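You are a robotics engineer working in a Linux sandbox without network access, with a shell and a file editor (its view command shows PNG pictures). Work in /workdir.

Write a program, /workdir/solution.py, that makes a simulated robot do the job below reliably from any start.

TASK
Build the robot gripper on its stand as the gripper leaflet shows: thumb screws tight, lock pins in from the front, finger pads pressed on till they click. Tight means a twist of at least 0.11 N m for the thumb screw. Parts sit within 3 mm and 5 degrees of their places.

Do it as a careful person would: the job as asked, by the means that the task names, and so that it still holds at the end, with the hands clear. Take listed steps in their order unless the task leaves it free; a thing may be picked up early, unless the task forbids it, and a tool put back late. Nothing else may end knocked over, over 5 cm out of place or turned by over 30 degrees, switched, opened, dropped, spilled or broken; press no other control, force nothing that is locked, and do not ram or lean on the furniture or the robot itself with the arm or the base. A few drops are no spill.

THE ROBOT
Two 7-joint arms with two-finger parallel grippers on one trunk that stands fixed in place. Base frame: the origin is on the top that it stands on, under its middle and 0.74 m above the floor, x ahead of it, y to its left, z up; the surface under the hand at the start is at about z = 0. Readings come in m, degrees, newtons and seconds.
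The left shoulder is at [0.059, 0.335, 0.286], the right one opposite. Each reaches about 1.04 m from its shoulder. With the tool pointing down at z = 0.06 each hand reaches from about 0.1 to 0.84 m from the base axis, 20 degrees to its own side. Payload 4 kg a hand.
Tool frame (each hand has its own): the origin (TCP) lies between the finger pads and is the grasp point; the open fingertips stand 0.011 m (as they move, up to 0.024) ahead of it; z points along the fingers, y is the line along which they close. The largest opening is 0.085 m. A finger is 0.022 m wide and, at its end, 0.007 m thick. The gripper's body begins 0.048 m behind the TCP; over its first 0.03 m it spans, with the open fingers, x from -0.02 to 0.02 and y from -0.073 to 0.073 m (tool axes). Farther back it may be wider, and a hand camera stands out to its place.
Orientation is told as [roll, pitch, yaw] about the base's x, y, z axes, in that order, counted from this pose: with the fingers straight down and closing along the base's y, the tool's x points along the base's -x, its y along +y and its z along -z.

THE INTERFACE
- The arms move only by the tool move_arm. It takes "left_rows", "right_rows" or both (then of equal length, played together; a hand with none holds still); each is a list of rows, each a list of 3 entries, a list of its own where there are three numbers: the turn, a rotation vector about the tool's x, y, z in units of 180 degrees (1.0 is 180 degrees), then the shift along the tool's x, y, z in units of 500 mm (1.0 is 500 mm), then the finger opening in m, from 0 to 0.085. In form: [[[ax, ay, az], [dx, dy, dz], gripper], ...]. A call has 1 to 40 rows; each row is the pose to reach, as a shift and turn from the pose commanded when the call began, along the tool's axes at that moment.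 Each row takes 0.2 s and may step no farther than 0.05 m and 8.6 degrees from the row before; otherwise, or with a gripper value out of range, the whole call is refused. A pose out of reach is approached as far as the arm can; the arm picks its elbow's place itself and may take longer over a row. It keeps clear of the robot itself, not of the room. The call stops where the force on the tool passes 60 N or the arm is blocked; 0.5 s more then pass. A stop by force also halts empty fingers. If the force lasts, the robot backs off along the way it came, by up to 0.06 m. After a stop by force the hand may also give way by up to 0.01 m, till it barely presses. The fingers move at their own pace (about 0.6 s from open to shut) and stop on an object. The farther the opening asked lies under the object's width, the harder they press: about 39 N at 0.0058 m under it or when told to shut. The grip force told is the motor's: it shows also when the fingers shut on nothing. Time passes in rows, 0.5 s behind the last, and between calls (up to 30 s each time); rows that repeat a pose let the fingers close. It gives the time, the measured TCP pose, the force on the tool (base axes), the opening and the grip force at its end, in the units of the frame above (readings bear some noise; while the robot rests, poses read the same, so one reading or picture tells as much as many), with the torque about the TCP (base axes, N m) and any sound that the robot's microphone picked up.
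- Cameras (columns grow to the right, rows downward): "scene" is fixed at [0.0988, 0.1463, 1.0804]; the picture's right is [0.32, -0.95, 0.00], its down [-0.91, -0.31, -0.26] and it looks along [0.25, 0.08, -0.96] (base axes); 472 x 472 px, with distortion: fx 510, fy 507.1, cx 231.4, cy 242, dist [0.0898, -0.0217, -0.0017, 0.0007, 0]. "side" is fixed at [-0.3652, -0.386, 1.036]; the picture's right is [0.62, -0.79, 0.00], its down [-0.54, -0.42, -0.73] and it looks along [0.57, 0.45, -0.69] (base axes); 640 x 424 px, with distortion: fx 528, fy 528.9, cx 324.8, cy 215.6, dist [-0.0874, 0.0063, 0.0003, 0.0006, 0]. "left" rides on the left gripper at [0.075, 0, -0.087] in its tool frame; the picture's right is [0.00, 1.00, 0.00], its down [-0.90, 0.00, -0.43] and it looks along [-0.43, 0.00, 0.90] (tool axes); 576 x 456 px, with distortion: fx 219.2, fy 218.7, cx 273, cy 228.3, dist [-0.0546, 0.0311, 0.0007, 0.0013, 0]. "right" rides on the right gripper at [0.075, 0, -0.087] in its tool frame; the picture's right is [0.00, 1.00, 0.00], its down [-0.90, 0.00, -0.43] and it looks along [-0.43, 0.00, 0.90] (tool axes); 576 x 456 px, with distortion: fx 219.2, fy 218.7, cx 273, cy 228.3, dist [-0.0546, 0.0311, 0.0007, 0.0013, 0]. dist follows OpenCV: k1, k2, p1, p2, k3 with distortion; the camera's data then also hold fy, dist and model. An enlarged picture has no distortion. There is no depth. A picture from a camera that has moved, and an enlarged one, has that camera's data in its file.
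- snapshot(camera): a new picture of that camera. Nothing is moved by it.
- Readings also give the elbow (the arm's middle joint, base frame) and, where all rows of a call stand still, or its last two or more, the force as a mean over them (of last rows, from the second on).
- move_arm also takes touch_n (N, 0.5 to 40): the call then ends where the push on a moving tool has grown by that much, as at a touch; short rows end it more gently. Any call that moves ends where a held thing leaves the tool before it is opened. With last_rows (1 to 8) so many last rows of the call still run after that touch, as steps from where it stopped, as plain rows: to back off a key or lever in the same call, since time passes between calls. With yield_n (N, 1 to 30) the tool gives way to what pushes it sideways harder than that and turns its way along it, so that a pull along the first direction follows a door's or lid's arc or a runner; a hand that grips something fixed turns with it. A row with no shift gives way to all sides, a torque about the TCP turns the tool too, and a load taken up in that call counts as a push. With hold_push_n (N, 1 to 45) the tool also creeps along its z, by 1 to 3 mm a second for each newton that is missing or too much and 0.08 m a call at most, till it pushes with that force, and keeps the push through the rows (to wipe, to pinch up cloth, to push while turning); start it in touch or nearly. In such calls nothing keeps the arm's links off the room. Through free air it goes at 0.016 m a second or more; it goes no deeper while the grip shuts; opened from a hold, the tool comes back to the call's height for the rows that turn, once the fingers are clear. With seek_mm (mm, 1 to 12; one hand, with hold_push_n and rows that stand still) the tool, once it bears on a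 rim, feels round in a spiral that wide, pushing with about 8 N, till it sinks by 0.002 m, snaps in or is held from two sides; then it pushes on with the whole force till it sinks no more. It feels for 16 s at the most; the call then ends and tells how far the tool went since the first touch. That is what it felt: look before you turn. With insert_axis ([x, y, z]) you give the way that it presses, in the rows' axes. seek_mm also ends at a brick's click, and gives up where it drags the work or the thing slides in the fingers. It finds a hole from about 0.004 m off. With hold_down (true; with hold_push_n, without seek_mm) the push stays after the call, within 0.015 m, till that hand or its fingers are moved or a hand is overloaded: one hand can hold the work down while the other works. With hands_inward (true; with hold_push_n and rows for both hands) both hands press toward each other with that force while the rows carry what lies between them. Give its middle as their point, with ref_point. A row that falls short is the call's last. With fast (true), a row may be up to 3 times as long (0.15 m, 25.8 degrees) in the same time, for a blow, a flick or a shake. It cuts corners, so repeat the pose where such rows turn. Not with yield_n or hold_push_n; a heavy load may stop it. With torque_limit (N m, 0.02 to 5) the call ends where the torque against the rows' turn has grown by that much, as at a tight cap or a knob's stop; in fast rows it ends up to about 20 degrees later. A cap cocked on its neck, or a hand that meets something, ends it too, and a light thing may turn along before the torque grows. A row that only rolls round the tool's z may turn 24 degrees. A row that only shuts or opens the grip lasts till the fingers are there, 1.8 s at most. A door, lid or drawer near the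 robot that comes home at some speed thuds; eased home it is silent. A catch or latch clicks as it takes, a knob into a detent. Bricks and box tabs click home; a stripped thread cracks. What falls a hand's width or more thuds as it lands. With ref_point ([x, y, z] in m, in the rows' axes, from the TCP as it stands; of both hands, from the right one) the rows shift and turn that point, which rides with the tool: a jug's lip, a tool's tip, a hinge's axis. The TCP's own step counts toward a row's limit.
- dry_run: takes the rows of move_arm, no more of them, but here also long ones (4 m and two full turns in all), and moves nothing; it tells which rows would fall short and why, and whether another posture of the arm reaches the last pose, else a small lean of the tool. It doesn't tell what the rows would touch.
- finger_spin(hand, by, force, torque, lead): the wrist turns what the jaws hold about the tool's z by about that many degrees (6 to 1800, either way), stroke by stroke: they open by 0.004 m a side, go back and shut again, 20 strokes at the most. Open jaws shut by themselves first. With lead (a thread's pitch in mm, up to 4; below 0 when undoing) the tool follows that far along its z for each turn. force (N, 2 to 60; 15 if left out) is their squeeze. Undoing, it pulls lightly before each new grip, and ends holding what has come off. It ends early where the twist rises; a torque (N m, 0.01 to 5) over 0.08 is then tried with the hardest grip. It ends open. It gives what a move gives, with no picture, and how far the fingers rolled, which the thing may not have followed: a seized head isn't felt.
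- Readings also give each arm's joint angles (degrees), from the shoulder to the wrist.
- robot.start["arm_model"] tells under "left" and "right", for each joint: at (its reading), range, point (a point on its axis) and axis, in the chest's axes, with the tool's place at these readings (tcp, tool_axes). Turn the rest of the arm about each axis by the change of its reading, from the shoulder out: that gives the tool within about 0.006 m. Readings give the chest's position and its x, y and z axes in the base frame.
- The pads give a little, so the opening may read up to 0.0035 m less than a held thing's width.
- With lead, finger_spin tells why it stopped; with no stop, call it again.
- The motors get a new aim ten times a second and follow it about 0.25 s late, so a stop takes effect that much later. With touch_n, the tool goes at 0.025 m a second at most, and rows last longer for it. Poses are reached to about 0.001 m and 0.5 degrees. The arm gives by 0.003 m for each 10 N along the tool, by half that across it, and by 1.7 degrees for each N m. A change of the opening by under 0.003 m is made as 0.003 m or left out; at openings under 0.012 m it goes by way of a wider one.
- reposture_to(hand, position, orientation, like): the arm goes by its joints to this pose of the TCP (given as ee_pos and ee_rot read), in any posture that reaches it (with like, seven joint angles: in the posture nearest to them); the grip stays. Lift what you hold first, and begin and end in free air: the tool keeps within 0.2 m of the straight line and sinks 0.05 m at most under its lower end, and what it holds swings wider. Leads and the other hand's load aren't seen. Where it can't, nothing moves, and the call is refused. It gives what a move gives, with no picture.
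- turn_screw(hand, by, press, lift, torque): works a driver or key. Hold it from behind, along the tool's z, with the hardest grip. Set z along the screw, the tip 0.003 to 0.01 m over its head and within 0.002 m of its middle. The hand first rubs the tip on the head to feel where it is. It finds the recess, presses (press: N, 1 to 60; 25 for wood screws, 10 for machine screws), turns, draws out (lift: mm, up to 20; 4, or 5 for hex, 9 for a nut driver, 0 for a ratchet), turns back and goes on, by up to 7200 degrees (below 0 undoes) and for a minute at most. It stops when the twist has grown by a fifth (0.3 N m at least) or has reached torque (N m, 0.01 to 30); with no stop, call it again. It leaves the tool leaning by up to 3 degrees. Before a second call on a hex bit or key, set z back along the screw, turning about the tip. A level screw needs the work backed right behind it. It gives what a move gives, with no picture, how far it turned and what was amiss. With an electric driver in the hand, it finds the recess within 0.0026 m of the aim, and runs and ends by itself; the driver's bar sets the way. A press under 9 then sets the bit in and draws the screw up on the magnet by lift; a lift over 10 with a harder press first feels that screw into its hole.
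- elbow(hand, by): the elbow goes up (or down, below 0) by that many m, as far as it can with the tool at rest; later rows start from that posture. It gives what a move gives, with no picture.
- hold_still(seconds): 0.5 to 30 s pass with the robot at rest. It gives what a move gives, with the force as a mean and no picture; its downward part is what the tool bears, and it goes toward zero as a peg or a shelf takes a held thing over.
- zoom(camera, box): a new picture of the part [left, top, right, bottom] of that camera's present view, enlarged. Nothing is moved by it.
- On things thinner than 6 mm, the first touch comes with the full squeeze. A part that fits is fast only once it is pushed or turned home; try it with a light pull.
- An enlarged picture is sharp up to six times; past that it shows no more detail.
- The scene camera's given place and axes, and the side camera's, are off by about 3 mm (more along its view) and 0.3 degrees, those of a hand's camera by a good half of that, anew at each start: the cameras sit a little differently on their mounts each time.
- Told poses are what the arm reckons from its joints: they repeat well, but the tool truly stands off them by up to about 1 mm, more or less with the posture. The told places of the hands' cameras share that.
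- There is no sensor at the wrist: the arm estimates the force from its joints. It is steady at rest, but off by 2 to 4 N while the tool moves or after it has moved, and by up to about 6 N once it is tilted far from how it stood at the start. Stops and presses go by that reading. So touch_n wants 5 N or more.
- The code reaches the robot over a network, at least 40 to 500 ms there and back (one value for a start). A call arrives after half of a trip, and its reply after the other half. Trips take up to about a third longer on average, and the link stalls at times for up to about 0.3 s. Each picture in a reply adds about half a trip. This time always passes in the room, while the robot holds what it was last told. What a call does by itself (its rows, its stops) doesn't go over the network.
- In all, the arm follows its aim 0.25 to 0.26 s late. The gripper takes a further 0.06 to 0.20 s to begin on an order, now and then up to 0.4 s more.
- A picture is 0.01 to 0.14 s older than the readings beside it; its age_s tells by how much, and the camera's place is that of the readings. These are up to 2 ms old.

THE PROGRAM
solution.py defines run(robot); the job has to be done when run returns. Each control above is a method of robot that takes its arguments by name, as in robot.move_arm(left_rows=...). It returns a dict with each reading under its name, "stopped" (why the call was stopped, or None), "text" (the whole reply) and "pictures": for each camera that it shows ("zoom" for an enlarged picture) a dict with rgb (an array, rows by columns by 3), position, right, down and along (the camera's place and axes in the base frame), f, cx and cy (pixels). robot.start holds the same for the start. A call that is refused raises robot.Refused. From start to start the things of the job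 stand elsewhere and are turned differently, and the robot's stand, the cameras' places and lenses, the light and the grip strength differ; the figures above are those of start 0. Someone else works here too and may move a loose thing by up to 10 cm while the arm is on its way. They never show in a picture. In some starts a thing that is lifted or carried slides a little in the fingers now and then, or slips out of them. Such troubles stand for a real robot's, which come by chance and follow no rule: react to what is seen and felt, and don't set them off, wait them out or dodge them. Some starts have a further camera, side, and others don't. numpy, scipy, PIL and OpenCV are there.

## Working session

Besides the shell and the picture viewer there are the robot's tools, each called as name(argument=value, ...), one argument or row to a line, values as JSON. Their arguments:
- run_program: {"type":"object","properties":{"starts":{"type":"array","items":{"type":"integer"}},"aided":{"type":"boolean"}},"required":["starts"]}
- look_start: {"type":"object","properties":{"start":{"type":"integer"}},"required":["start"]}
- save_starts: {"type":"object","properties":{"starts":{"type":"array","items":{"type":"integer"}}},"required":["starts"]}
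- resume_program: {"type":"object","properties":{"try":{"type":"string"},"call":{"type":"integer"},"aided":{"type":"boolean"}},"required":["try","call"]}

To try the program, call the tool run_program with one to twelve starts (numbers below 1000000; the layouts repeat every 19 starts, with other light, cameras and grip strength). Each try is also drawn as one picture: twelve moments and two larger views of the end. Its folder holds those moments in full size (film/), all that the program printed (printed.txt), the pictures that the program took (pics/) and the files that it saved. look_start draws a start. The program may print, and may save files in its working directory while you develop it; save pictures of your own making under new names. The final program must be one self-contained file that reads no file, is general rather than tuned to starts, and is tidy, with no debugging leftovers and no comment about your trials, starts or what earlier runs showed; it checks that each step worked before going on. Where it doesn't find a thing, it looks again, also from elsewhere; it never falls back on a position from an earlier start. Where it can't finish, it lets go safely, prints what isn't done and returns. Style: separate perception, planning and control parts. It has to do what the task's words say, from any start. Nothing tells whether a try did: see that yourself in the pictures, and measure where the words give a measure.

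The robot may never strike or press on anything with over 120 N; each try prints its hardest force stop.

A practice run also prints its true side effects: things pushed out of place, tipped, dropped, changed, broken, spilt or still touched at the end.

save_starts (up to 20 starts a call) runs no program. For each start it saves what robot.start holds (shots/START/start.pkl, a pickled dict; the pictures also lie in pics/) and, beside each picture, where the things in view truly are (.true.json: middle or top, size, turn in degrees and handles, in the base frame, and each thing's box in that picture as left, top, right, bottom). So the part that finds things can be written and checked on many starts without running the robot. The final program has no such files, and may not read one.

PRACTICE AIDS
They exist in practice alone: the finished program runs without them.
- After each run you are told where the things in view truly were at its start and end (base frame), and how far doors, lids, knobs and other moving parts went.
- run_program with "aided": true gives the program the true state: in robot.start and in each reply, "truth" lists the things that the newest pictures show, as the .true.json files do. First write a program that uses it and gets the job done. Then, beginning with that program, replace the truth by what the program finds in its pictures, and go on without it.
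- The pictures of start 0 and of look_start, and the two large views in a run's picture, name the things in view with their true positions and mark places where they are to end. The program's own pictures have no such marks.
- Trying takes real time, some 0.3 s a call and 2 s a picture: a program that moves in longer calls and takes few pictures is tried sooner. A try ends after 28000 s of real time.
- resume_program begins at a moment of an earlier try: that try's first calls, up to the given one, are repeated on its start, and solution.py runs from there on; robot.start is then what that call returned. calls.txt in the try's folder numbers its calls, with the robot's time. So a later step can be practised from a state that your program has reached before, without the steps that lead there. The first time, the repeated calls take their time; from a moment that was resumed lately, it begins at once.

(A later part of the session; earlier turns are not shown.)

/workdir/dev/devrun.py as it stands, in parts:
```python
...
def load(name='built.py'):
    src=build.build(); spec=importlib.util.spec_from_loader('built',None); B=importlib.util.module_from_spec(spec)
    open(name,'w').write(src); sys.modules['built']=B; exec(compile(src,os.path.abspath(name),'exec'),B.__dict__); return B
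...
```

```bash
cd /workdir; W=200 dev/lg 023_start0 | head -50; grep -n -B4 '^!!' runs/023_start0/log.txt | cut -c1-220 | grep -v zoom | head -60
```

```text
==== lock pin 0 (state_401) cpu 0
== plan lock pin right w=12.8 tilt 15>15 to=seat grip <0.00 -20.04 19.58 | -80.2 80.2 61.5> 0.8s
#429 move r n20 d30.0 g0 touch=6 > 299.5 294.4 105.7 | -1.3 14.8 179.1 F -4.7 -0.4 -0.2 w12.7  STOP row 5 touch
  * touch 0.0258 <0.40 0.05 25.80 | 0.3 -0.0 -0.1>
#432 move r n20 d30.0 g0 touch=6 > 299.6 294.1 107.3 | -1.0 15.1 179.2 F -4.0 0.6 1.5 w12.7  STOP row 7 touch
  * touch 0.02559 <0.01 -0.25 25.59 | -0.0 -0.0 0.2>
  * touch -0.00138 <-0.23 0.17 -1.38 | -0.2 -0.0 -0.2>
  * push -0.002374 <-0.26 1.67 -2.37 | 0.1 -0.1 -0.1>
  . held None
  * end -0.002374 <-0.26 1.67 -2.37 | 0.1 -0.1 -0.1>
!! Trying again: the right hand didn't get where it should (None).
== plan lock pin right w=12.8 tilt 15>15 to=seat grip <0.00 -19.01 23.45 | -80.2 -80.2 -61.5> 0.6s
  * touch -0.0009622 <-0.39 -0.46 -0.96 | -0.1 0.1 -0.1>
  * push -0.001218 <0.10 -0.39 -1.22 | 0.3 -0.1 -0.1>
  . held None
  * end -0.001218 <0.10 -0.39 -1.22 | 0.3 -0.1 -0.1>
!! Trying again: the right hand didn't get where it should (None).
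== plan lock pin left w=12.8 tilt 1>15 to=seat grip <0.00 -21.51 18.00 | -69.3 69.3 69.3> 0.6s
#494 move l n20 d30.0 g0 touch=6 > 301.0 297.5 106.3 | 13.4 -0.4 179.9 F -1.5 -1.4 -0.8 w12.7  STOP row 6 touch
  * touch 0.02654 <-0.53 0.41 26.54 | 0.3 -0.2 -0.1>
#497 move l n20 d30.0 g0 touch=6 > 300.8 298.3 107.8 | 13.5 0.1 179.5 F -0.9 -0.3 -0.7 w12.7  STOP row 5 touch
  * touch 0.02659 <0.04 0.01 26.59 | -0.1 0.3 0.0>
#500 move l n20 d30.0 g0 touch=6 > 307.9 298.5 104.4 | 13.4 -0.1 179.8 F 1.4 -1.7 -0.6 w12.7  STOP row 9 touch
  * touch 0.01954 <0.52 0.54 19.54 | 0.0 -0.1 -0.1>
  * push -0.001454 <0.34 1.79 -1.45 | 0.4 -0.1 -0.1>
  . held None
  * end -0.001454 <0.34 1.79 -1.45 | 0.4 -0.1 -0.1>
!! Trying again: the left hand didn't get where it should (None).
== plan lock pin left w=12.8 tilt 2>15 to=seat grip <0.00 -21.51 18.00 | -69.3 -69.3 -69.3> 0.7s
#523 reposture_to REFUSED it found no way there; nothing moved {'position': [0.293, 0.3, 0.22], 'orientation': [-14.998, 0.003, 0.044], 'like': [-11.569, -1.905, 0.825, 128.538, -17.328, 57.863, -157.
  * touch -0.0007855 <0.30 0.04 -0.79 | -0.3 -0.2 0.0>
  * push -0.001805 <-0.28 0.42 -1.81 | 0.4 -0.1 0.0>
  * end -0.001958 <-0.27 0.34 -1.96 | 0.3 -0.1 0.0>
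!! Trying again: the left hand didn't get where it should (None).
== plan lock pin right w=12.8 tilt 21>21 to=seat grip <0.00 -19.01 23.45 | -80.2 80.2 61.5> 1.0s
  * touch -0.000822 <-0.26 0.17 -0.82 | 0.1 0.0 0.2>
  * push -0.001246 <0.42 0.13 -1.25 | 0.3 -0.0 0.2>
  . held None
  * end -0.001246 <0.42 0.13 -1.25 | 0.3 -0.0 0.2>
!! Trying again: the right hand didn't get where it should (None).
== plan lock pin right w=12.8 tilt 0>0 to=seat grip <0.00 -20.01 18.00 | -69.3 -69.3 -69.3> 0.7s
  . held <-0.29 0.02 3.74 | -0.1 -5.2 -0.1> True
  . finger n=1 e=0.59 p=0.75 s=0.22 by <0.22 0.22 -0.02 | 0.2 0.1 -0.2>
#591 move r n20 d30.0 g0 touch=6 > 312.2 287.4 107.7 | 15.3 4.2 0.7 F -0.3 -0.6 -0.6 w12.7  STOP row 12 touch
  * touch 0.01417 <-0.39 0.87 14.17 | -0.2 0.1 0.2>
  * push -0.003837 <-0.29 0.86 -3.84 | 0.0 0.1 0.3>
  * end -0.00386 <-0.28 0.85 -3.86 | 0.0 0.1 0.3>
  * misfit <-0.27 -0.14 -1.09 | 0.1 -0.4 -0.0>
  * closed 0.001895
==== lock pin 1 (state_607) cpu 25
53-#438 move r n1 d0.0 g18  > 327.6 293.6 104.1 | -1.3 14.9 179.2 F -2.8 0.5 1.7 w17.5  
55-#440 move r n3 d20.0 g18  > 325.1 293.1 124.4 | -1.5 15.4 179.2 F 0.2 0.5 1.1 w17.5  
56-#441 move r n2 d40.0 g18  > 315.1 292.4 162.8 | -1.5 15.4 179.2 F -2.1 0.3 1.6 w17.5  
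57:!! Trying again: the right hand didn't get where it should (None).
--
98-  * end -0.001218 <0.10 -0.39 -1.22 | 0.3 -0.1 -0.1>
99-#467 move r n1 d0.0 g18  > 322.4 293.0 104.9 | 1.2 -14.8 -1.2 F -2.0 -0.7 1.8 w17.5  
101-#469 move r n3 d20.0 g18  > 321.9 292.1 123.4 | 1.2 -14.7 -1.2 F -2.7 0.5 0.1 w17.5  
102:!! Trying again: the right hand didn't get where it should (None).
--
154-  * end -0.001454 <0.34 1.79 -1.45 | 0.4 -0.1 -0.1>
155-#504 move l n1 d0.0 g18  > 328.9 298.1 104.4 | 13.4 -0.5 179.7 F -1.3 0.4 -1.1 w17.5  
157-#506 move l n2 d20.0 g18  > 332.5 303.0 124.8 | 13.7 0.1 179.8 F 0.7 0.3 -1.9 w17.5  
158:!! Trying again: the left hand didn't get where it should (None).
--
203-  * end -0.001958 <-0.27 0.34 -1.96 | 0.3 -0.1 0.0>
204-#536 move l n1 d0.0 g18  > 329.5 299.4 106.0 | -15.2 1.0 -0.5 F -0.7 -1.1 -0.3 w17.5  
206-#538 move l n3 d20.0 g18  > 333.5 305.3 125.5 | -15.1 0.6 -0.5 F -0.4 -1.6 -1.6 w17.5  
207:!! Trying again: the left hand didn't get where it should (None).
--
250-  * end -0.001246 <0.42 0.13 -1.25 | 0.3 -0.0 0.2>
251-#566 move r n1 d0.0 g18  > 324.2 289.3 103.9 | -15.9 14.0 175.7 F -3.3 -0.3 2.8 w17.5  
253-#568 move r n2 d20.0 g18  > 323.0 283.8 122.1 | -16.1 14.5 175.7 F 0.1 0.1 0.8 w17.5  
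254:!! Trying again: the right hand didn't get where it should (None).
--
433-#693 move r n4 d20.0 g0 touch=25 > 232.3 371.0 57.8 | 0.1 2.1 -77.1 F 0.4 0.7 2.4 w19.9  
435-  . held <0.52 0.00 1.39 | 0.0 -8.7 -0.0> True
436-#695 move r n5 d162.1 g0  > 232.5 369.0 175.9 | 0.3 2.4 -77.2 F -1.0 -0.9 0.6 w19.9  right hand out of reach, approached as far as the arm can: row 4 (row 4: joint 4 at its end (1 is at the shoulder); short by 0.012 
437:!! Trying again: the right hand didn't get where it should (None).
--
497-  * end -0.0002301 <0.81 0.82 -0.23 | 0.1 0.1 0.1>
498-#735 move l n1 d0.0 g20  > 357.8 279.1 156.2 | 0.0 0.3 179.6 F 1.2 -0.2 1.5 w19.9  
500-#737 move l n2 d20.0 g20  > 357.4 280.0 165.4 | 0.0 0.4 179.7 F 1.5 -1.3 -0.2 w19.9  
501:!! Trying again: the left hand didn't get where it should (None).
--
523-#752 move r n5 d24.0 g0 touch=25 > 356.5 277.3 155.8 | -1.0 0.0 -1.0 F 1.6 4.5 -12.9 w15.1  
525-  . held <0.03 0.01 0.10 | -0.0 -0.0 0.0>
526-#754 move r n1 d1.8 g0 touch=10 > 356.9 276.4 155.7 | -0.2 0.3 -1.3 F 0.6 4.3 -13.3 w15.1  
527:!! Trying again: the finger pad doesn't come free.
528-#755 move r n1 d0.0 g26  > 357.0 276.7 155.4 | -0.2 0.3 -1.3 F -1.3 0.2 -0.4 w25.9  
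530-#757 move r n2 d20.0 g26  > 357.9 277.7 197.2 | 1.0 0.0 -1.3 F 0.8 -1.6 0.3 w25.9  
531:!! Trying again: the right hand didn't get where it should (None).
--
551-#770 move r n5 d24.0 g0 touch=25 > 357.8 276.4 160.1 | 0.0 -0.6 -91.3 F 1.7 6.1 -14.8 w20.9  
553-  . held <-0.19 0.00 -0.07 | -0.0 0.2 0.0>
554-#772 move r n1 d2.2 g0 touch=10 > 357.9 275.7 160.0 | 0.0 -0.4 -90.9 F 0.0 5.7 -12.7 w20.9  
555:!! Trying again: the finger pad doesn't come free.
556-#773 move r n1 d0.0 g32  > 358.1 275.6 160.1 | 0.0 -0.4 -90.9 F -1.6 -1.0 0.9 w32.4  
558-#775 move r n2 d20.0 g32  > 357.5 277.2 199.3 | 0.1 0.7 -91.0 F 0.3 1.2 0.6 w32.4  
559:!! Trying again: the right hand didn't get where it should (None).
--
579-#788 move r n5 d24.0 g0 touch=25 > 357.1 274.1 154.0 | 0.0 0.8 89.7 F 1.8 6.2 -14.4 w21.1  
581-  . held <-0.20 -0.00 -0.09 | -0.0 -0.1 0.0>
582-#790 move r n1 d1.5 g0 touch=10 > 357.1 273.5 154.0 | 0.2 0.6 89.3 F 0.8 4.3 -11.3 w21.1  
583:!! Trying again: the finger pad doesn't come free.
584-#791 move r n1 d0.0 g32  > 357.5 274.3 153.8 | 0.2 0.6 89.2 F -2.0 -0.2 0.5 w32.4  
586-#793 move r n2 d20.0 g32  > 357.9 275.4 195.7 | -0.1 -0.8 89.2 F -2.0 0.1 0.8 w32.4  
587:!! Trying again: the right hand didn't get where it should (None).
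--
607-#806 move r n4 d20.0 g0 touch=25 > 357.3 269.5 157.3 | 0.1 14.4 -90.4 F 3.3 8.6 -20.3 w20.9  
```

```bash
cd /workdir; sed -n '44,57p;424,440p;480,501p' runs/023_start0/log.txt | grep -v zoom | cut -c1-330; python - <<'EOF'
import pickle,glob
d=pickle.load(open(glob.glob('/workdir/shots/*/start.pkl')[0],'rb'))
print(d['arm_model']['left']['range'], d['arm_model']['right']['range'])
EOF
```

```text
#433 move r n2 d3.4 g0  > 296.9 293.5 107.3 | -1.0 15.2 179.3 F -2.8 1.0 2.8 w12.7  
#434 move r n1 d3.0 g0  > 296.9 293.7 103.4 | -1.0 15.2 179.3 F -2.3 0.2 1.6 w12.7  
#435 move r n20 d30.0 g0 touch=6 > 326.5 293.5 104.0 | -1.4 15.3 179.1 F -3.3 -0.1 2.2 w12.7  
  * touch -0.00138 <-0.23 0.17 -1.38 | -0.2 -0.0 -0.2>
#436 move r n8 d4.5 g0 touch=13 > 327.6 293.5 104.0 | -1.3 15.0 179.2 F -6.6 -1.1 2.3 w12.7  
  * push -0.002374 <-0.26 1.67 -2.37 | 0.1 -0.1 -0.1>
  . held None
  * end -0.002374 <-0.26 1.67 -2.37 | 0.1 -0.1 -0.1>
#438 move r n1 d0.0 g18  > 327.6 293.6 104.1 | -1.3 14.9 179.2 F -2.8 0.5 1.7 w17.5  
#440 move r n3 d20.0 g18  > 325.1 293.1 124.4 | -1.5 15.4 179.2 F 0.2 0.5 1.1 w17.5  
#441 move r n2 d40.0 g18  > 315.1 292.4 162.8 | -1.5 15.4 179.2 F -2.1 0.3 1.6 w17.5  
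!! Trying again: the right hand didn't get where it should (None).
  . pad n=2 e=0.81 p=0.92 s=1.00 by <-0.80 0.40 -0.20 | -0.0 2.2 0.6>
  . pad n=2 e=0.85 p=0.92 s=1.00 by <0.10 0.04 -0.48 | -0.0 0.0 -0.5>
#688 move r n1 d30.7 g32  > 234.0 366.2 68.0 | 0.1 6.8 -77.0 F -1.5 -0.1 0.5 w31.9  
#689 move r n8 d30.0 g32 touch=8 > 232.8 369.8 37.9 | 0.1 6.8 -77.0 F -0.8 -1.1 1.6 w31.9  
  . pad n=3 e=0.83 p=0.92 s=1.00 by <-1.57 0.09 -0.16 | 0.0 4.8 -0.1>
#691 move r n1 d0.9 g32  > 232.6 371.2 37.8 | 0.1 2.0 -77.1 F -0.1 -0.8 1.2 w31.9  
#692 move r n1 d0.0 g0  > 232.6 371.2 37.9 | 0.1 2.1 -77.1 F -0.1 0.0 2.0 w19.9  
#693 move r n4 d20.0 g0 touch=25 > 232.3 371.0 57.8 | 0.1 2.1 -77.1 F 0.4 0.7 2.4 w19.9  
  . held <0.52 0.00 1.39 | 0.0 -8.7 -0.0> True
#695 move r n5 d162.1 g0  > 232.5 369.0 175.9 | 0.3 2.4 -77.2 F -1.0 -0.9 0.6 w19.9  right hand out of reach, approached as far as the arm can: row 4 (row 4: joint 4 at its end (1 is at the shoulder); short by 0.012 m and 0.0 degrees)
!! Trying again: the right hand didn't get where it should (None).
#696 move r n2 d44.1 g0  > 232.3 367.9 187.4 | 0.4 2.8 -77.1 F 0.0 -1.6 2.1 w19.9  right hand out of reach, approached as far as the arm can: row 1 (row 1: joint 4 at its end (1 is at the shoulder); short by 0.012 m and 0.0 degrees)
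#697 repo r   > 476.9 288.5 221.0 | 0.0 15.7 -90.0 F -0.6 0.6 0.6 w19.9 q=[51, 60, -3, 26, -7, 82, 38] 
#725 repo l   > 356.7 278.9 220.2 | 0.1 0.1 -179.9 F 1.6 -0.9 0.7 w14.4 q=[7, 6, -2, 118, 0, 56, -10] 
  . held <-0.03 -0.00 -0.01 | 0.0 -0.0 -0.0>
  . finger n=1 e=0.75 p=1.00 s=0.99 by <-0.37 0.46 0.12 | 0.0 -0.0 -0.3>
#728 move l n2 d40.3 g0  > 357.5 279.7 179.7 | 0.1 0.0 179.7 F 0.3 -0.4 0.4 w14.9  
  . held <0.00 0.01 -0.00 | -0.0 -0.0 0.0>
  . finger n=2 e=0.74 p=1.00 s=1.00 by <-0.25 0.47 0.22 | 0.0 0.1 -0.2>
#731 move l n1 d3.8 g0  > 357.6 279.9 175.9 | 0.1 0.0 179.7 F 0.5 -1.1 0.8 w14.9  
#732 move l n15 d21.0 g0 touch=6 > 358.3 279.4 157.4 | 0.0 0.0 179.7 F 1.4 0.4 3.2 w14.9  STOP row 15 touch
  * touch 0.001462 <0.41 0.50 1.46 | -0.3 -0.1 0.2>
#733 move l n20 d11.9 g0 touch=28 > 358.4 278.9 155.7 | -0.2 0.4 179.6 F -2.0 -1.9 26.7 w14.9  heard: snap
  * push -0.0002364 <0.81 0.81 -0.24 | 0.1 0.1 0.1>
  . held <0.01 0.00 -0.01 | -0.0 0.0 0.0>
  * end -0.0002301 <0.81 0.82 -0.23 | 0.1 0.1 0.1>
#735 move l n1 d0.0 g20  > 357.8 279.1 156.2 | 0.0 0.3 179.6 F 1.2 -0.2 1.5 w19.9  
#737 move l n2 d20.0 g20  > 357.4 280.0 165.4 | 0.0 0.4 179.7 F 1.5 -1.3 -0.2 w19.9  
!! Trying again: the left hand didn't get where it should (None).
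[[-175.0, 175.0], [-126.0, 126.0], [-175.0, 175.0], [2.0, 145.0], [-175.0, 175.0], [-117.0, 117.0], [-175.0, 175.0]] [[-175.0, 175.0], [-126.0, 126.0], [-175.0, 175.0], [2.0, 145.0], [-175.0, 175.0], [-117.0, 117.0], [-175.0, 175.0]]
```

```bash
cd /workdir; dev/ov 023_start0 685 736 5 0.5
```

```text
(no output)
```

View /workdir/tmp/a.png

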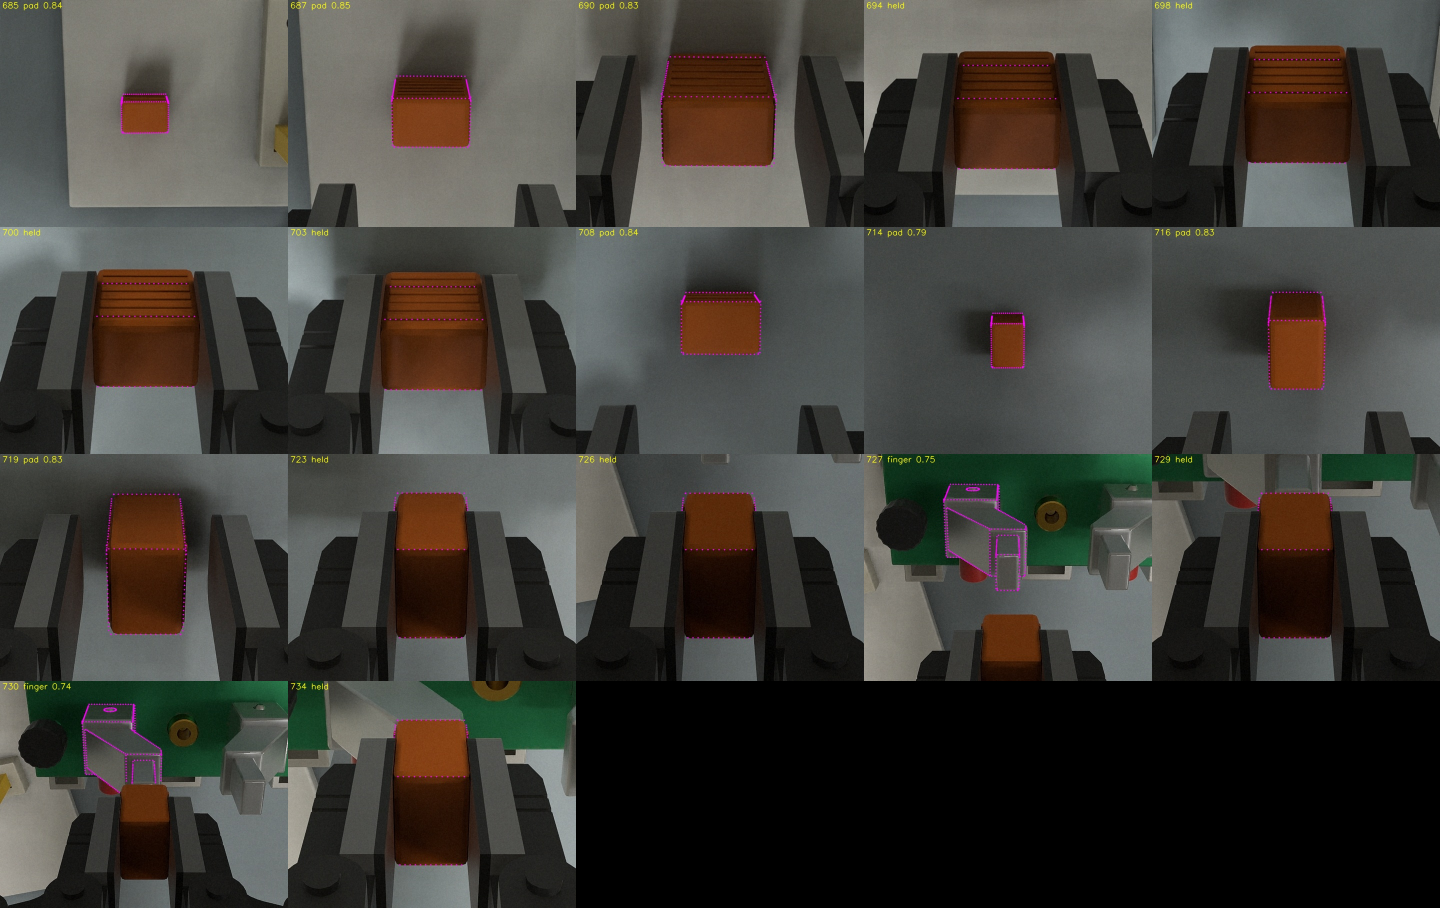

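```bash
cd /workdir; cat dev/m10_solid.py dev/dims.py
```

```text
from m00_base import *
# ---8<---
# ============================================================================
# Shapes
# ============================================================================

PAINTS = ("steel", "white", "dark", "red", "orange", "yellow", "brass", "green")


def block(x, y, z):
    """Corners of a box; a single number is a size centred on zero."""
    spans = [(-s / 2, s / 2) if np.isscalar(s) else s for s in (x, y, z)]
    return np.array(list(itertools.product(*spans)), float)


def lathe(*rings, at=(0, 0), sides=24):
    """Corners of a round body about z from its rings, each (diameter, z)."""
    a = np.arange(sides) * 2 * np.pi / sides
    return np.vstack([np.c_[at[0] + d / 2 * np.cos(a), at[1] + d / 2 * np.sin(a), np.full(sides, z)]
                      for d, z in rings])


def rod(diameter, z, at=(0, 0)):
    return lathe((diameter, z[0]), (diameter, z[1]), at=at)


def cross_rod(diameter, y, at):
    """Corners of a cylinder along y, at a place given as (x, z)."""
    return rod(diameter, y, at)[:, [0, 2, 1]]


def directions(count):
    """Directions spread evenly over the sphere."""
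    n = np.arange(count) + 0.5
    z, a = 1 - 2 * n / count, n * np.pi * (3 - np.sqrt(5))
    return np.c_[np.sqrt(1 - z * z) * np.cos(a), np.sqrt(1 - z * z) * np.sin(a), z]


class Solid:
    """A convex body from corners in mm; with the paint "hole" it cuts the bodies listed before it."""

    def __init__(self, corners, paint, rounding=0.0):
        self.corners, self.paint, self.rounding = np.array(corners, float) * MM, paint, rounding * MM
        hull = ConvexHull(self.corners)
        self.planes = hull.equations[np.unique(hull.equations.round(5), axis=0, return_index=True)[1]]
        self.triangles, self.normals = self.corners[hull.simplices], hull.equations[:, :3]
        self.neighbours = hull.neighbors

    def depth(self, points):
        """How far points lie inside the solid (below zero: outside)."""
        return -(points @ self.planes[:, :3].T + self.planes[:, 3]).max(-1)

    def ridges(self, spacing):
        """Points along the edges, with direction, both faces' normals and the length each stands for."""
        face, corner = np.nonzero((self.neighbours > np.arange(len(self.normals))[:, None])
                                  & (np.einsum("fi,fki->fk", self.normals, self.normals[self.neighbours]) < 0.9999))
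        a, b = (self.triangles[face, (corner + k) % 3] for k in (1, 2))
        length = np.linalg.norm(b - a, axis=1)
        count = np.maximum(1, np.round(length / spacing - 0.01)).astype(int)
        share = np.concatenate([(np.arange(n) + 0.5) / n for n in count])[:, None]
        n = np.repeat(np.arange(len(face)), count)
        return np.c_[a[n] + (b - a)[n] * share, unit(b - a)[n], self.normals[face][n],
                     self.normals[self.neighbours[face, corner]][n], (length / count)[n]]

    def skin(self, spacing):
        """Points spread over the faces, with their normals."""
        a, b, c = self.triangles.swapaxes(0, 1)
        area = np.linalg.norm(np.cross(b - a, c - a), axis=1) / 2
        steps = np.arange(max(2, int(area.sum() / spacing ** 2))) + 0.5
        face = np.searchsorted(np.cumsum(area), steps / len(steps) * area.sum())
        u, v = np.sqrt(steps * 0.7548777 % 1)[:, None], (steps * 0.5698403 % 1)[:, None]
        return a[face] * (1 - u) + (b[face] * (1 - v) + c[face] * v) * u, self.normals[face]

    def crossing(self, starts, rays, grow):
        """Where along rays (0 at their starts, 1 at their ends) they enter and leave the solid."""
        height = starts @ self.planes[:, :3].T + self.planes[:, 3] - grow
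        slope = rays @ self.planes[:, :3].T
        at = -height / np.where(np.abs(slope) < 1e-12, 1e-12, slope)
        return (np.where(slope <= -1e-12, at, 0).max(1, initial=0),
                np.where(slope > -1e-12, at, 1).min(1, initial=1))


class Shape:
    """A rigid thing made of solids and holes, with the edges and paints that a camera sees of it."""

    SIGHTS = directions(400)
    EDGE_MARKS, PAINT_MARKS = 72, 24

    def __init__(self, pieces, spacing=1.2):
        self.pieces, self.spacing = pieces, spacing * MM
        self.solids = [s for s in pieces if s.paint != "hole"]
        self.corners = np.vstack([s.corners for s in self.solids])
        self.middle = (self.corners.min(0) + self.corners.max(0)) / 2
        self.radius = np.linalg.norm(self.corners - self.middle, axis=1).max()
        self._marks = {}

    def filled(self, points, margin=0.0):
        inside = np.zeros(points.shape[:-1], bool)
        for piece in self.pieces:
            within = piece.depth(points) > (margin if piece.paint == "hole" else -margin)
            inside = inside & ~within if piece.paint == "hole" else inside | within
        return inside

    def edges(self):
        """Rows of: point, direction, two normals, length, rounding, is smooth, can be a contour."""
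        rows = []
        a = (np.arange(8) + 0.5)[:, None, None] * np.pi / 4
        for piece in self.pieces:
            e = piece.ridges(self.spacing)
            ring = np.cos(a) * e[:, 6:9] + np.sin(a) * np.cross(e[:, 3:6], e[:, 6:9])
            share = self.filled(e[:, :3] + 0.1 * MM * ring).sum(0)
            smooth = np.sum(e[:, 6:9] * e[:, 9:12], 1) > 0.9
            outer = (share > 0) & (share < 4)
            inlay = piece.paint != "hole" and not any(
                s is not piece and s.paint == piece.paint and (s.depth(piece.corners) > -0.1 * MM).any()
                for s in self.solids)
            keep = np.where(smooth, (share > 0) & (share <= 4) & (piece.paint != "hole"),
                            (share > 0) & (share < 8) & ((share != 4) | inlay))
            rows.append(np.c_[e, np.where(outer, piece.rounding, 0), smooth, outer | smooth][keep])
        return np.vstack(rows)

    def skin(self):
        """Rows of: a point on the surface, its normal and its paint."""
        rows = []
        for solid in self.solids:
            points, normals = solid.skin(self.radius / 12)
            bare = self.filled(points - 0.1 * MM * normals) & ~self.filled(points + 0.1 * MM * normals)
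            rows.append(np.c_[points, normals, np.full(len(points), PAINTS.index(solid.paint))][bare])
        return np.vstack(rows)

    def hides(self, points, eye):
        """Which points the shape hides from an eye; both are in the shape's frame."""
        rays = eye - points
        nearest = np.clip(np.sum((self.middle - points) * rays, 1) / np.sum(rays * rays, 1), 0, 1)
        near = np.linalg.norm(points + nearest[:, None] * rays - self.middle, axis=1) < self.radius
        hidden = np.zeros(len(points), bool)
        if near.any():
            starts, rays, gaps = points[near], rays[near], []
            for piece in reversed(self.pieces):
                if piece.paint == "hole":
                    gaps.append(piece.crossing(starts, rays, 0.05 * MM))
                    continue
                enter, leave = piece.crossing(starts, rays, -0.05 * MM)
                blocked = enter < leave
                for begin, end in gaps:
                    blocked &= (begin > enter) | (end < leave)
                hidden[near] |= blocked
        return hidden

    def edges_facing(self, eye):
        """The numbers of the edge points that an eye sees."""
        rays = eye - self.edges[:, :3]
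        first, second = (np.sum(self.edges[:, k:k + 3] * rays, 1) > 0 for k in (6, 9))
        chosen = np.flatnonzero((first != second) | (self.edges[:, 14] == 0))
        return chosen[~self.hides(self.edges[chosen, :3], eye)]

    def outline(self, eye, chosen):
        """Where those edges appear to the eye, with their directions and weights."""
        e = self.edges[chosen]
        point, along, first, second, rounding = e[:, :3], e[:, 3:6], e[:, 6:9], e[:, 9:12], e[:, 13:14]
        ray, out = unit(eye - point), unit(first + second)
        contour = (np.sum(first * ray, 1) * np.sum(second * ray, 1) < 0) & (e[:, 15] > 0)
        across = np.cross(along, ray)
        rim = unit(across) * np.sign(np.sum(across * out, 1))[:, None]
        core = point - rounding * (first + second) / (1 + np.sum(first * second, 1))[:, None]
        weight = e[:, 12] / MM * np.linalg.norm(across, axis=1) * np.where(contour, 1.0, 0.4)
        return core + rounding * np.where(contour[:, None], rim, out), along, weight

    def marks(self, sights):
        """For each line of sight a fixed number of edge and paint points: rows of point, direction, paint."""
        nearest = np.argmax(sights @ self.SIGHTS.T, -1)
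        for n in set(nearest) - set(self._marks):
            eye = self.middle + self.SIGHTS[n] * 0.4
            points, along, weight = self.outline(eye, self.edges_facing(eye))
            skin = self.skin[~self.hides(self.skin[:, :3], eye)]
            shown = np.abs(skin[:, 3:6] @ self.SIGHTS[n])
            self._marks[n] = np.vstack([
                np.c_[points, along, -np.ones(len(points))][sample_evenly(weight, self.EDGE_MARKS)],
                skin[sample_evenly(shown, self.PAINT_MARKS)]]).astype(np.float32)
        return np.array([self._marks[n] for n in nearest])


def sample_evenly(weights, count):
    return np.searchsorted(np.cumsum(weights), (np.arange(count) + 0.5) / count * weights.sum())
"""dev only: dimension fitting from dumped views"""
import sys,glob,copy; sys.path.insert(0,'/workdir/dev')
import devrun,cv2,numpy as np
B=devrun.load('/workdir/tmp/built.py'); globals().update({k:v for k,v in B.__dict__.items() if not k.startswith('__')})
np.set_printoptions(precision=2,suppress=True,linewidth=200)
und=lambda p: devrun.undump(B,p); fmt=devrun.fmt
def moved(v,G):
    w=copy.copy(v); w.camera=G@v.camera; w.eye=w.camera[:3,3]; w.blockers=[(s,G@T) for s,T in v.blockers]; return w
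def draw(v,items,scale=1.5):
    im=cv2.resize(v.rgb[...,::-1],None,fx=scale,fy=scale,interpolation=cv2.INTER_CUBIC).copy()
    for k,(sh,T) in enumerate(items):
        e=place(inverse(T),v.eye); p,a,w=sh.outline(e,sh.edges_facing(e)); P=place(T,p); ok=v.open_to(P)
        for q in (v.project(P[ok])[0]+0.5)*scale-0.5: cv2.circle(im,(int(q[0]*16),int(q[1]*16)),14,[(255,0,255),(255,255,0),(0,0,255)][k%3],-1,cv2.LINE_AA,4)
    return im
def mont(ims,cols=3,out='/workdir/tmp/a.png'):
    h=max(i.shape[0] for i in ims);w=max(i.shape[1] for i in ims); cols=min(cols,len(ims))
    M=np.zeros((h*((len(ims)+cols-1)//cols),w*cols,3),np.uint8)
    for k,i in enumerate(ims): M[k//cols*h:k//cols*h+i.shape[0],k%cols*w:k%cols*w+i.shape[1]]=i
    cv2.imwrite(out,M)
def twist(T,x,c):
    R=Rotation.from_rotvec(x[3:6]).as_matrix(); return pose(c+R@(T[:3,3]-c)+x[:3],R@T[:3,:3])
def fitdims(make,P,free,groups,sig=(1.2,1,.7,.5,.4,.3,.25,.2,.2,.15,.15),pv=0.12,psig=1.0,tilt=3):
    """groups: [(T, views, others)] each with its own pose; dims shared"""
    from scipy.spatial import cKDTree
    P=dict(P); n=len(free); Ts=[g[0] for g in groups]; idx=[]; N=n
    for T,views,_ in groups: idx.append(N); N+=6+3*len(views)
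    acc=np.zeros(N); pr=np.full(N,pv*MM); pr[:n]=psig
    for i in idx: pr[i:i+3]=5*MM; pr[i+3:i+6]=np.radians(tilt)
    for s in sig:
        s*=MM; sh=make(P); ds=[]
        for k in free:
            Q=dict(P); Q[k]+=0.002; d=make(Q)
            key=lambda x: x.edges[:,:3]+0.2*MM*(x.edges[:,6:9]+x.edges[:,9:12])
            ds.append((d,cKDTree(key(d)).query(key(sh))[1]))
        H=np.zeros((N,N)); g=np.zeros(N); sc=[]
        for (_,views,others),T,i0 in zip(groups,Ts,idx):
            c=place(T,sh.middle)
            for iv,v in enumerate(views):
                own=slice(i0+6+3*iv,i0+9+3*iv); eye=place(inverse(T),v.eye); ch=sh.edges_facing(eye); ch=ch[v.open_to(place(T,sh.edges[ch,:3]),others)]
                if len(ch)<6: continue
                p,a,w=sh.outline(eye,ch); W=place(T,p)
                off,raw,way=v.matches(W+acc[own],a@T[:3,:3].T,3*s); st=saturate(raw)
                k=st*np.sqrt(raw)*np.exp(-0.5*(off/s)**2); tot=k.sum(1); r=(k*off).sum(1)/(tot+1e-9); conf=tot/(tot+0.7)
                J=np.zeros((len(W),N)); J[:,i0:i0+3]=way; J[:,i0+3:i0+6]=np.cross(W-c,way); J[:,own]=way
                for i,(d,j) in enumerate(ds):
                    dd=(d.outline(eye,j[ch])[0]-p)/0.002; dd[np.linalg.norm(dd,axis=1)>12*MM]=0
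                    J[:,i]=np.sum((dd@T[:3,:3].T)*way,1)
                ww=w*conf/(0.3*MM+s)**2*0.5
                H+=J.T@(J*ww[:,None]); g+=J.T@(ww*r); sc.append((w*(st*np.exp(-0.5*(off/s)**2)).max(1)).sum()/w.sum())
        x=np.linalg.solve(H+np.diag(pr**-2.),g-acc/pr**2); acc+=x
        Ts=[twist(T,x[i:i+6],place(T,sh.middle)) for T,i in zip(Ts,idx)]
        for i,k in enumerate(free): P[k]+=x[i]
    sd=np.sqrt(np.diag(np.linalg.inv(H+np.diag(pr**-2.))))
    print('score',np.mean(sc).round(3)); print('  '.join(f'{k}={P[k]:.2f}({sd[i]:.2f})' for i,k in enumerate(free)))
    return P,Ts
```

```bash
cd /workdir; python - <<'EOF'
import pickle,cv2,numpy as np,glob
class U(pickle.Unpickler):
    def persistent_load(s,p): return None
ims=[]
for n in (687,690,708,716,751,769,787,805):
    f=f'runs/023_start0/dump/view{n}.pkl'
    try: png=U(open(f,'rb')).load()[0]
    except Exception as e: print(n,e); continue
    im=cv2.imdecode(png,1)[...,::-1]; im=np.clip((im/255.)**0.7*255,0,255).astype(np.uint8); ims.append(cv2.resize(im,None,fx=.7,fy=.7,interpolation=cv2.INTER_AREA))
print(sorted(glob.glob('runs/023_start0/dump/view7[4-9]*')))
h=min(i.shape[0] for i in ims); w=min(i.shape[1] for i in ims)
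ims=[i[:h,:w] for i in ims]
while len(ims)%4: ims.append(ims[0]*0)
cv2.imwrite('tmp/a.png',np.vstack([np.hstack(ims[k:k+4]) for k in range(0,len(ims),4)]))
EOF
```

```text
751 [Errno 2] No such file or directory: 'runs/023_start0/dump/view751.pkl'
769 [Errno 2] No such file or directory: 'runs/023_start0/dump/view769.pkl'
787 [Errno 2] No such file or directory: 'runs/023_start0/dump/view787.pkl'
805 [Errno 2] No such file or directory: 'runs/023_start0/dump/view805.pkl'
['runs/023_start0/dump/view744.pkl', 'runs/023_start0/dump/view746.pkl', 'runs/023_start0/dump/view749.pkl', 'runs/023_start0/dump/view753.pkl', 'runs/023_start0/dump/view762.pkl', 'runs/023_start0/dump/view764.pkl', 'runs/023_start0/dump/view767.pkl', 'runs/023_start0/dump/view771.pkl', 'runs/023_start0/dump/view780.pkl', 'runs/023_start0/dump/view782.pkl', 'runs/023_start0/dump/view785.pkl', 'runs/023_start0/dump/view789.pkl', 'runs/023_start0/dump/view798.pkl']
```

View /workdir/tmp/a.png

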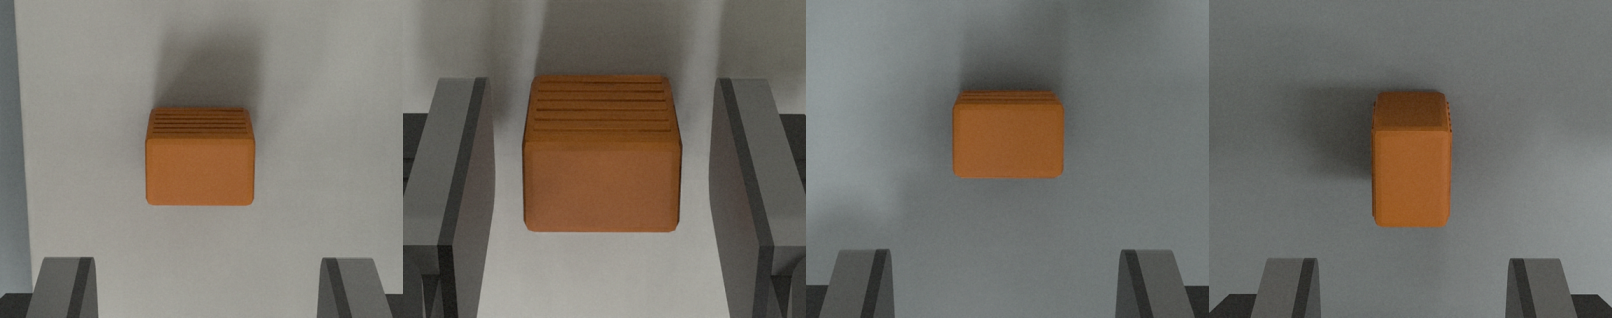

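```bash
cd /workdir; cat > dev/raw <<'EOF'
#!/usr/bin/env python
# usage: raw run n1,n2 [cols] [scale] : montage of dumped views without overlay
import pickle,cv2,numpy as np,sys
class U(pickle.Unpickler):
    def persistent_load(s,p): return None
ims=[]; cols=int(sys.argv[3]) if len(sys.argv)>3 else 4; k=float(sys.argv[4]) if len(sys.argv)>4 else .7
for n in sys.argv[2].split(','):
    try: png=U(open(f'/workdir/runs/{sys.argv[1]}/dump/view{n}.pkl','rb')).load()[0]
    except Exception as e: print(n,'missing'); continue
    im=cv2.imdecode(png,1)[...,::-1]; im=np.clip((im/255.)**0.7*255,0,255).astype(np.uint8); im=cv2.resize(im,None,fx=k,fy=k,interpolation=cv2.INTER_AREA if k<1 else cv2.INTER_CUBIC); cv2.putText(im,n,(4,16),0,.55,(0,255,255),1); ims.append(im)
h=max(i.shape[0] for i in ims);w=max(i.shape[1] for i in ims); cols=min(cols,len(ims))
M=np.zeros((h*((len(ims)+cols-1)//cols),w*cols,3),np.uint8)
for k,i in enumerate(ims): M[k//cols*h:k//cols*h+i.shape[0],k%cols*w:k%cols*w+i.shape[1]]=i
cv2.imwrite('/workdir/tmp/a.png',M)
EOF
chmod +x dev/raw; dev/raw 023_start0 746,749,764,767,782,785,736,719
```

```text
736 missing
```

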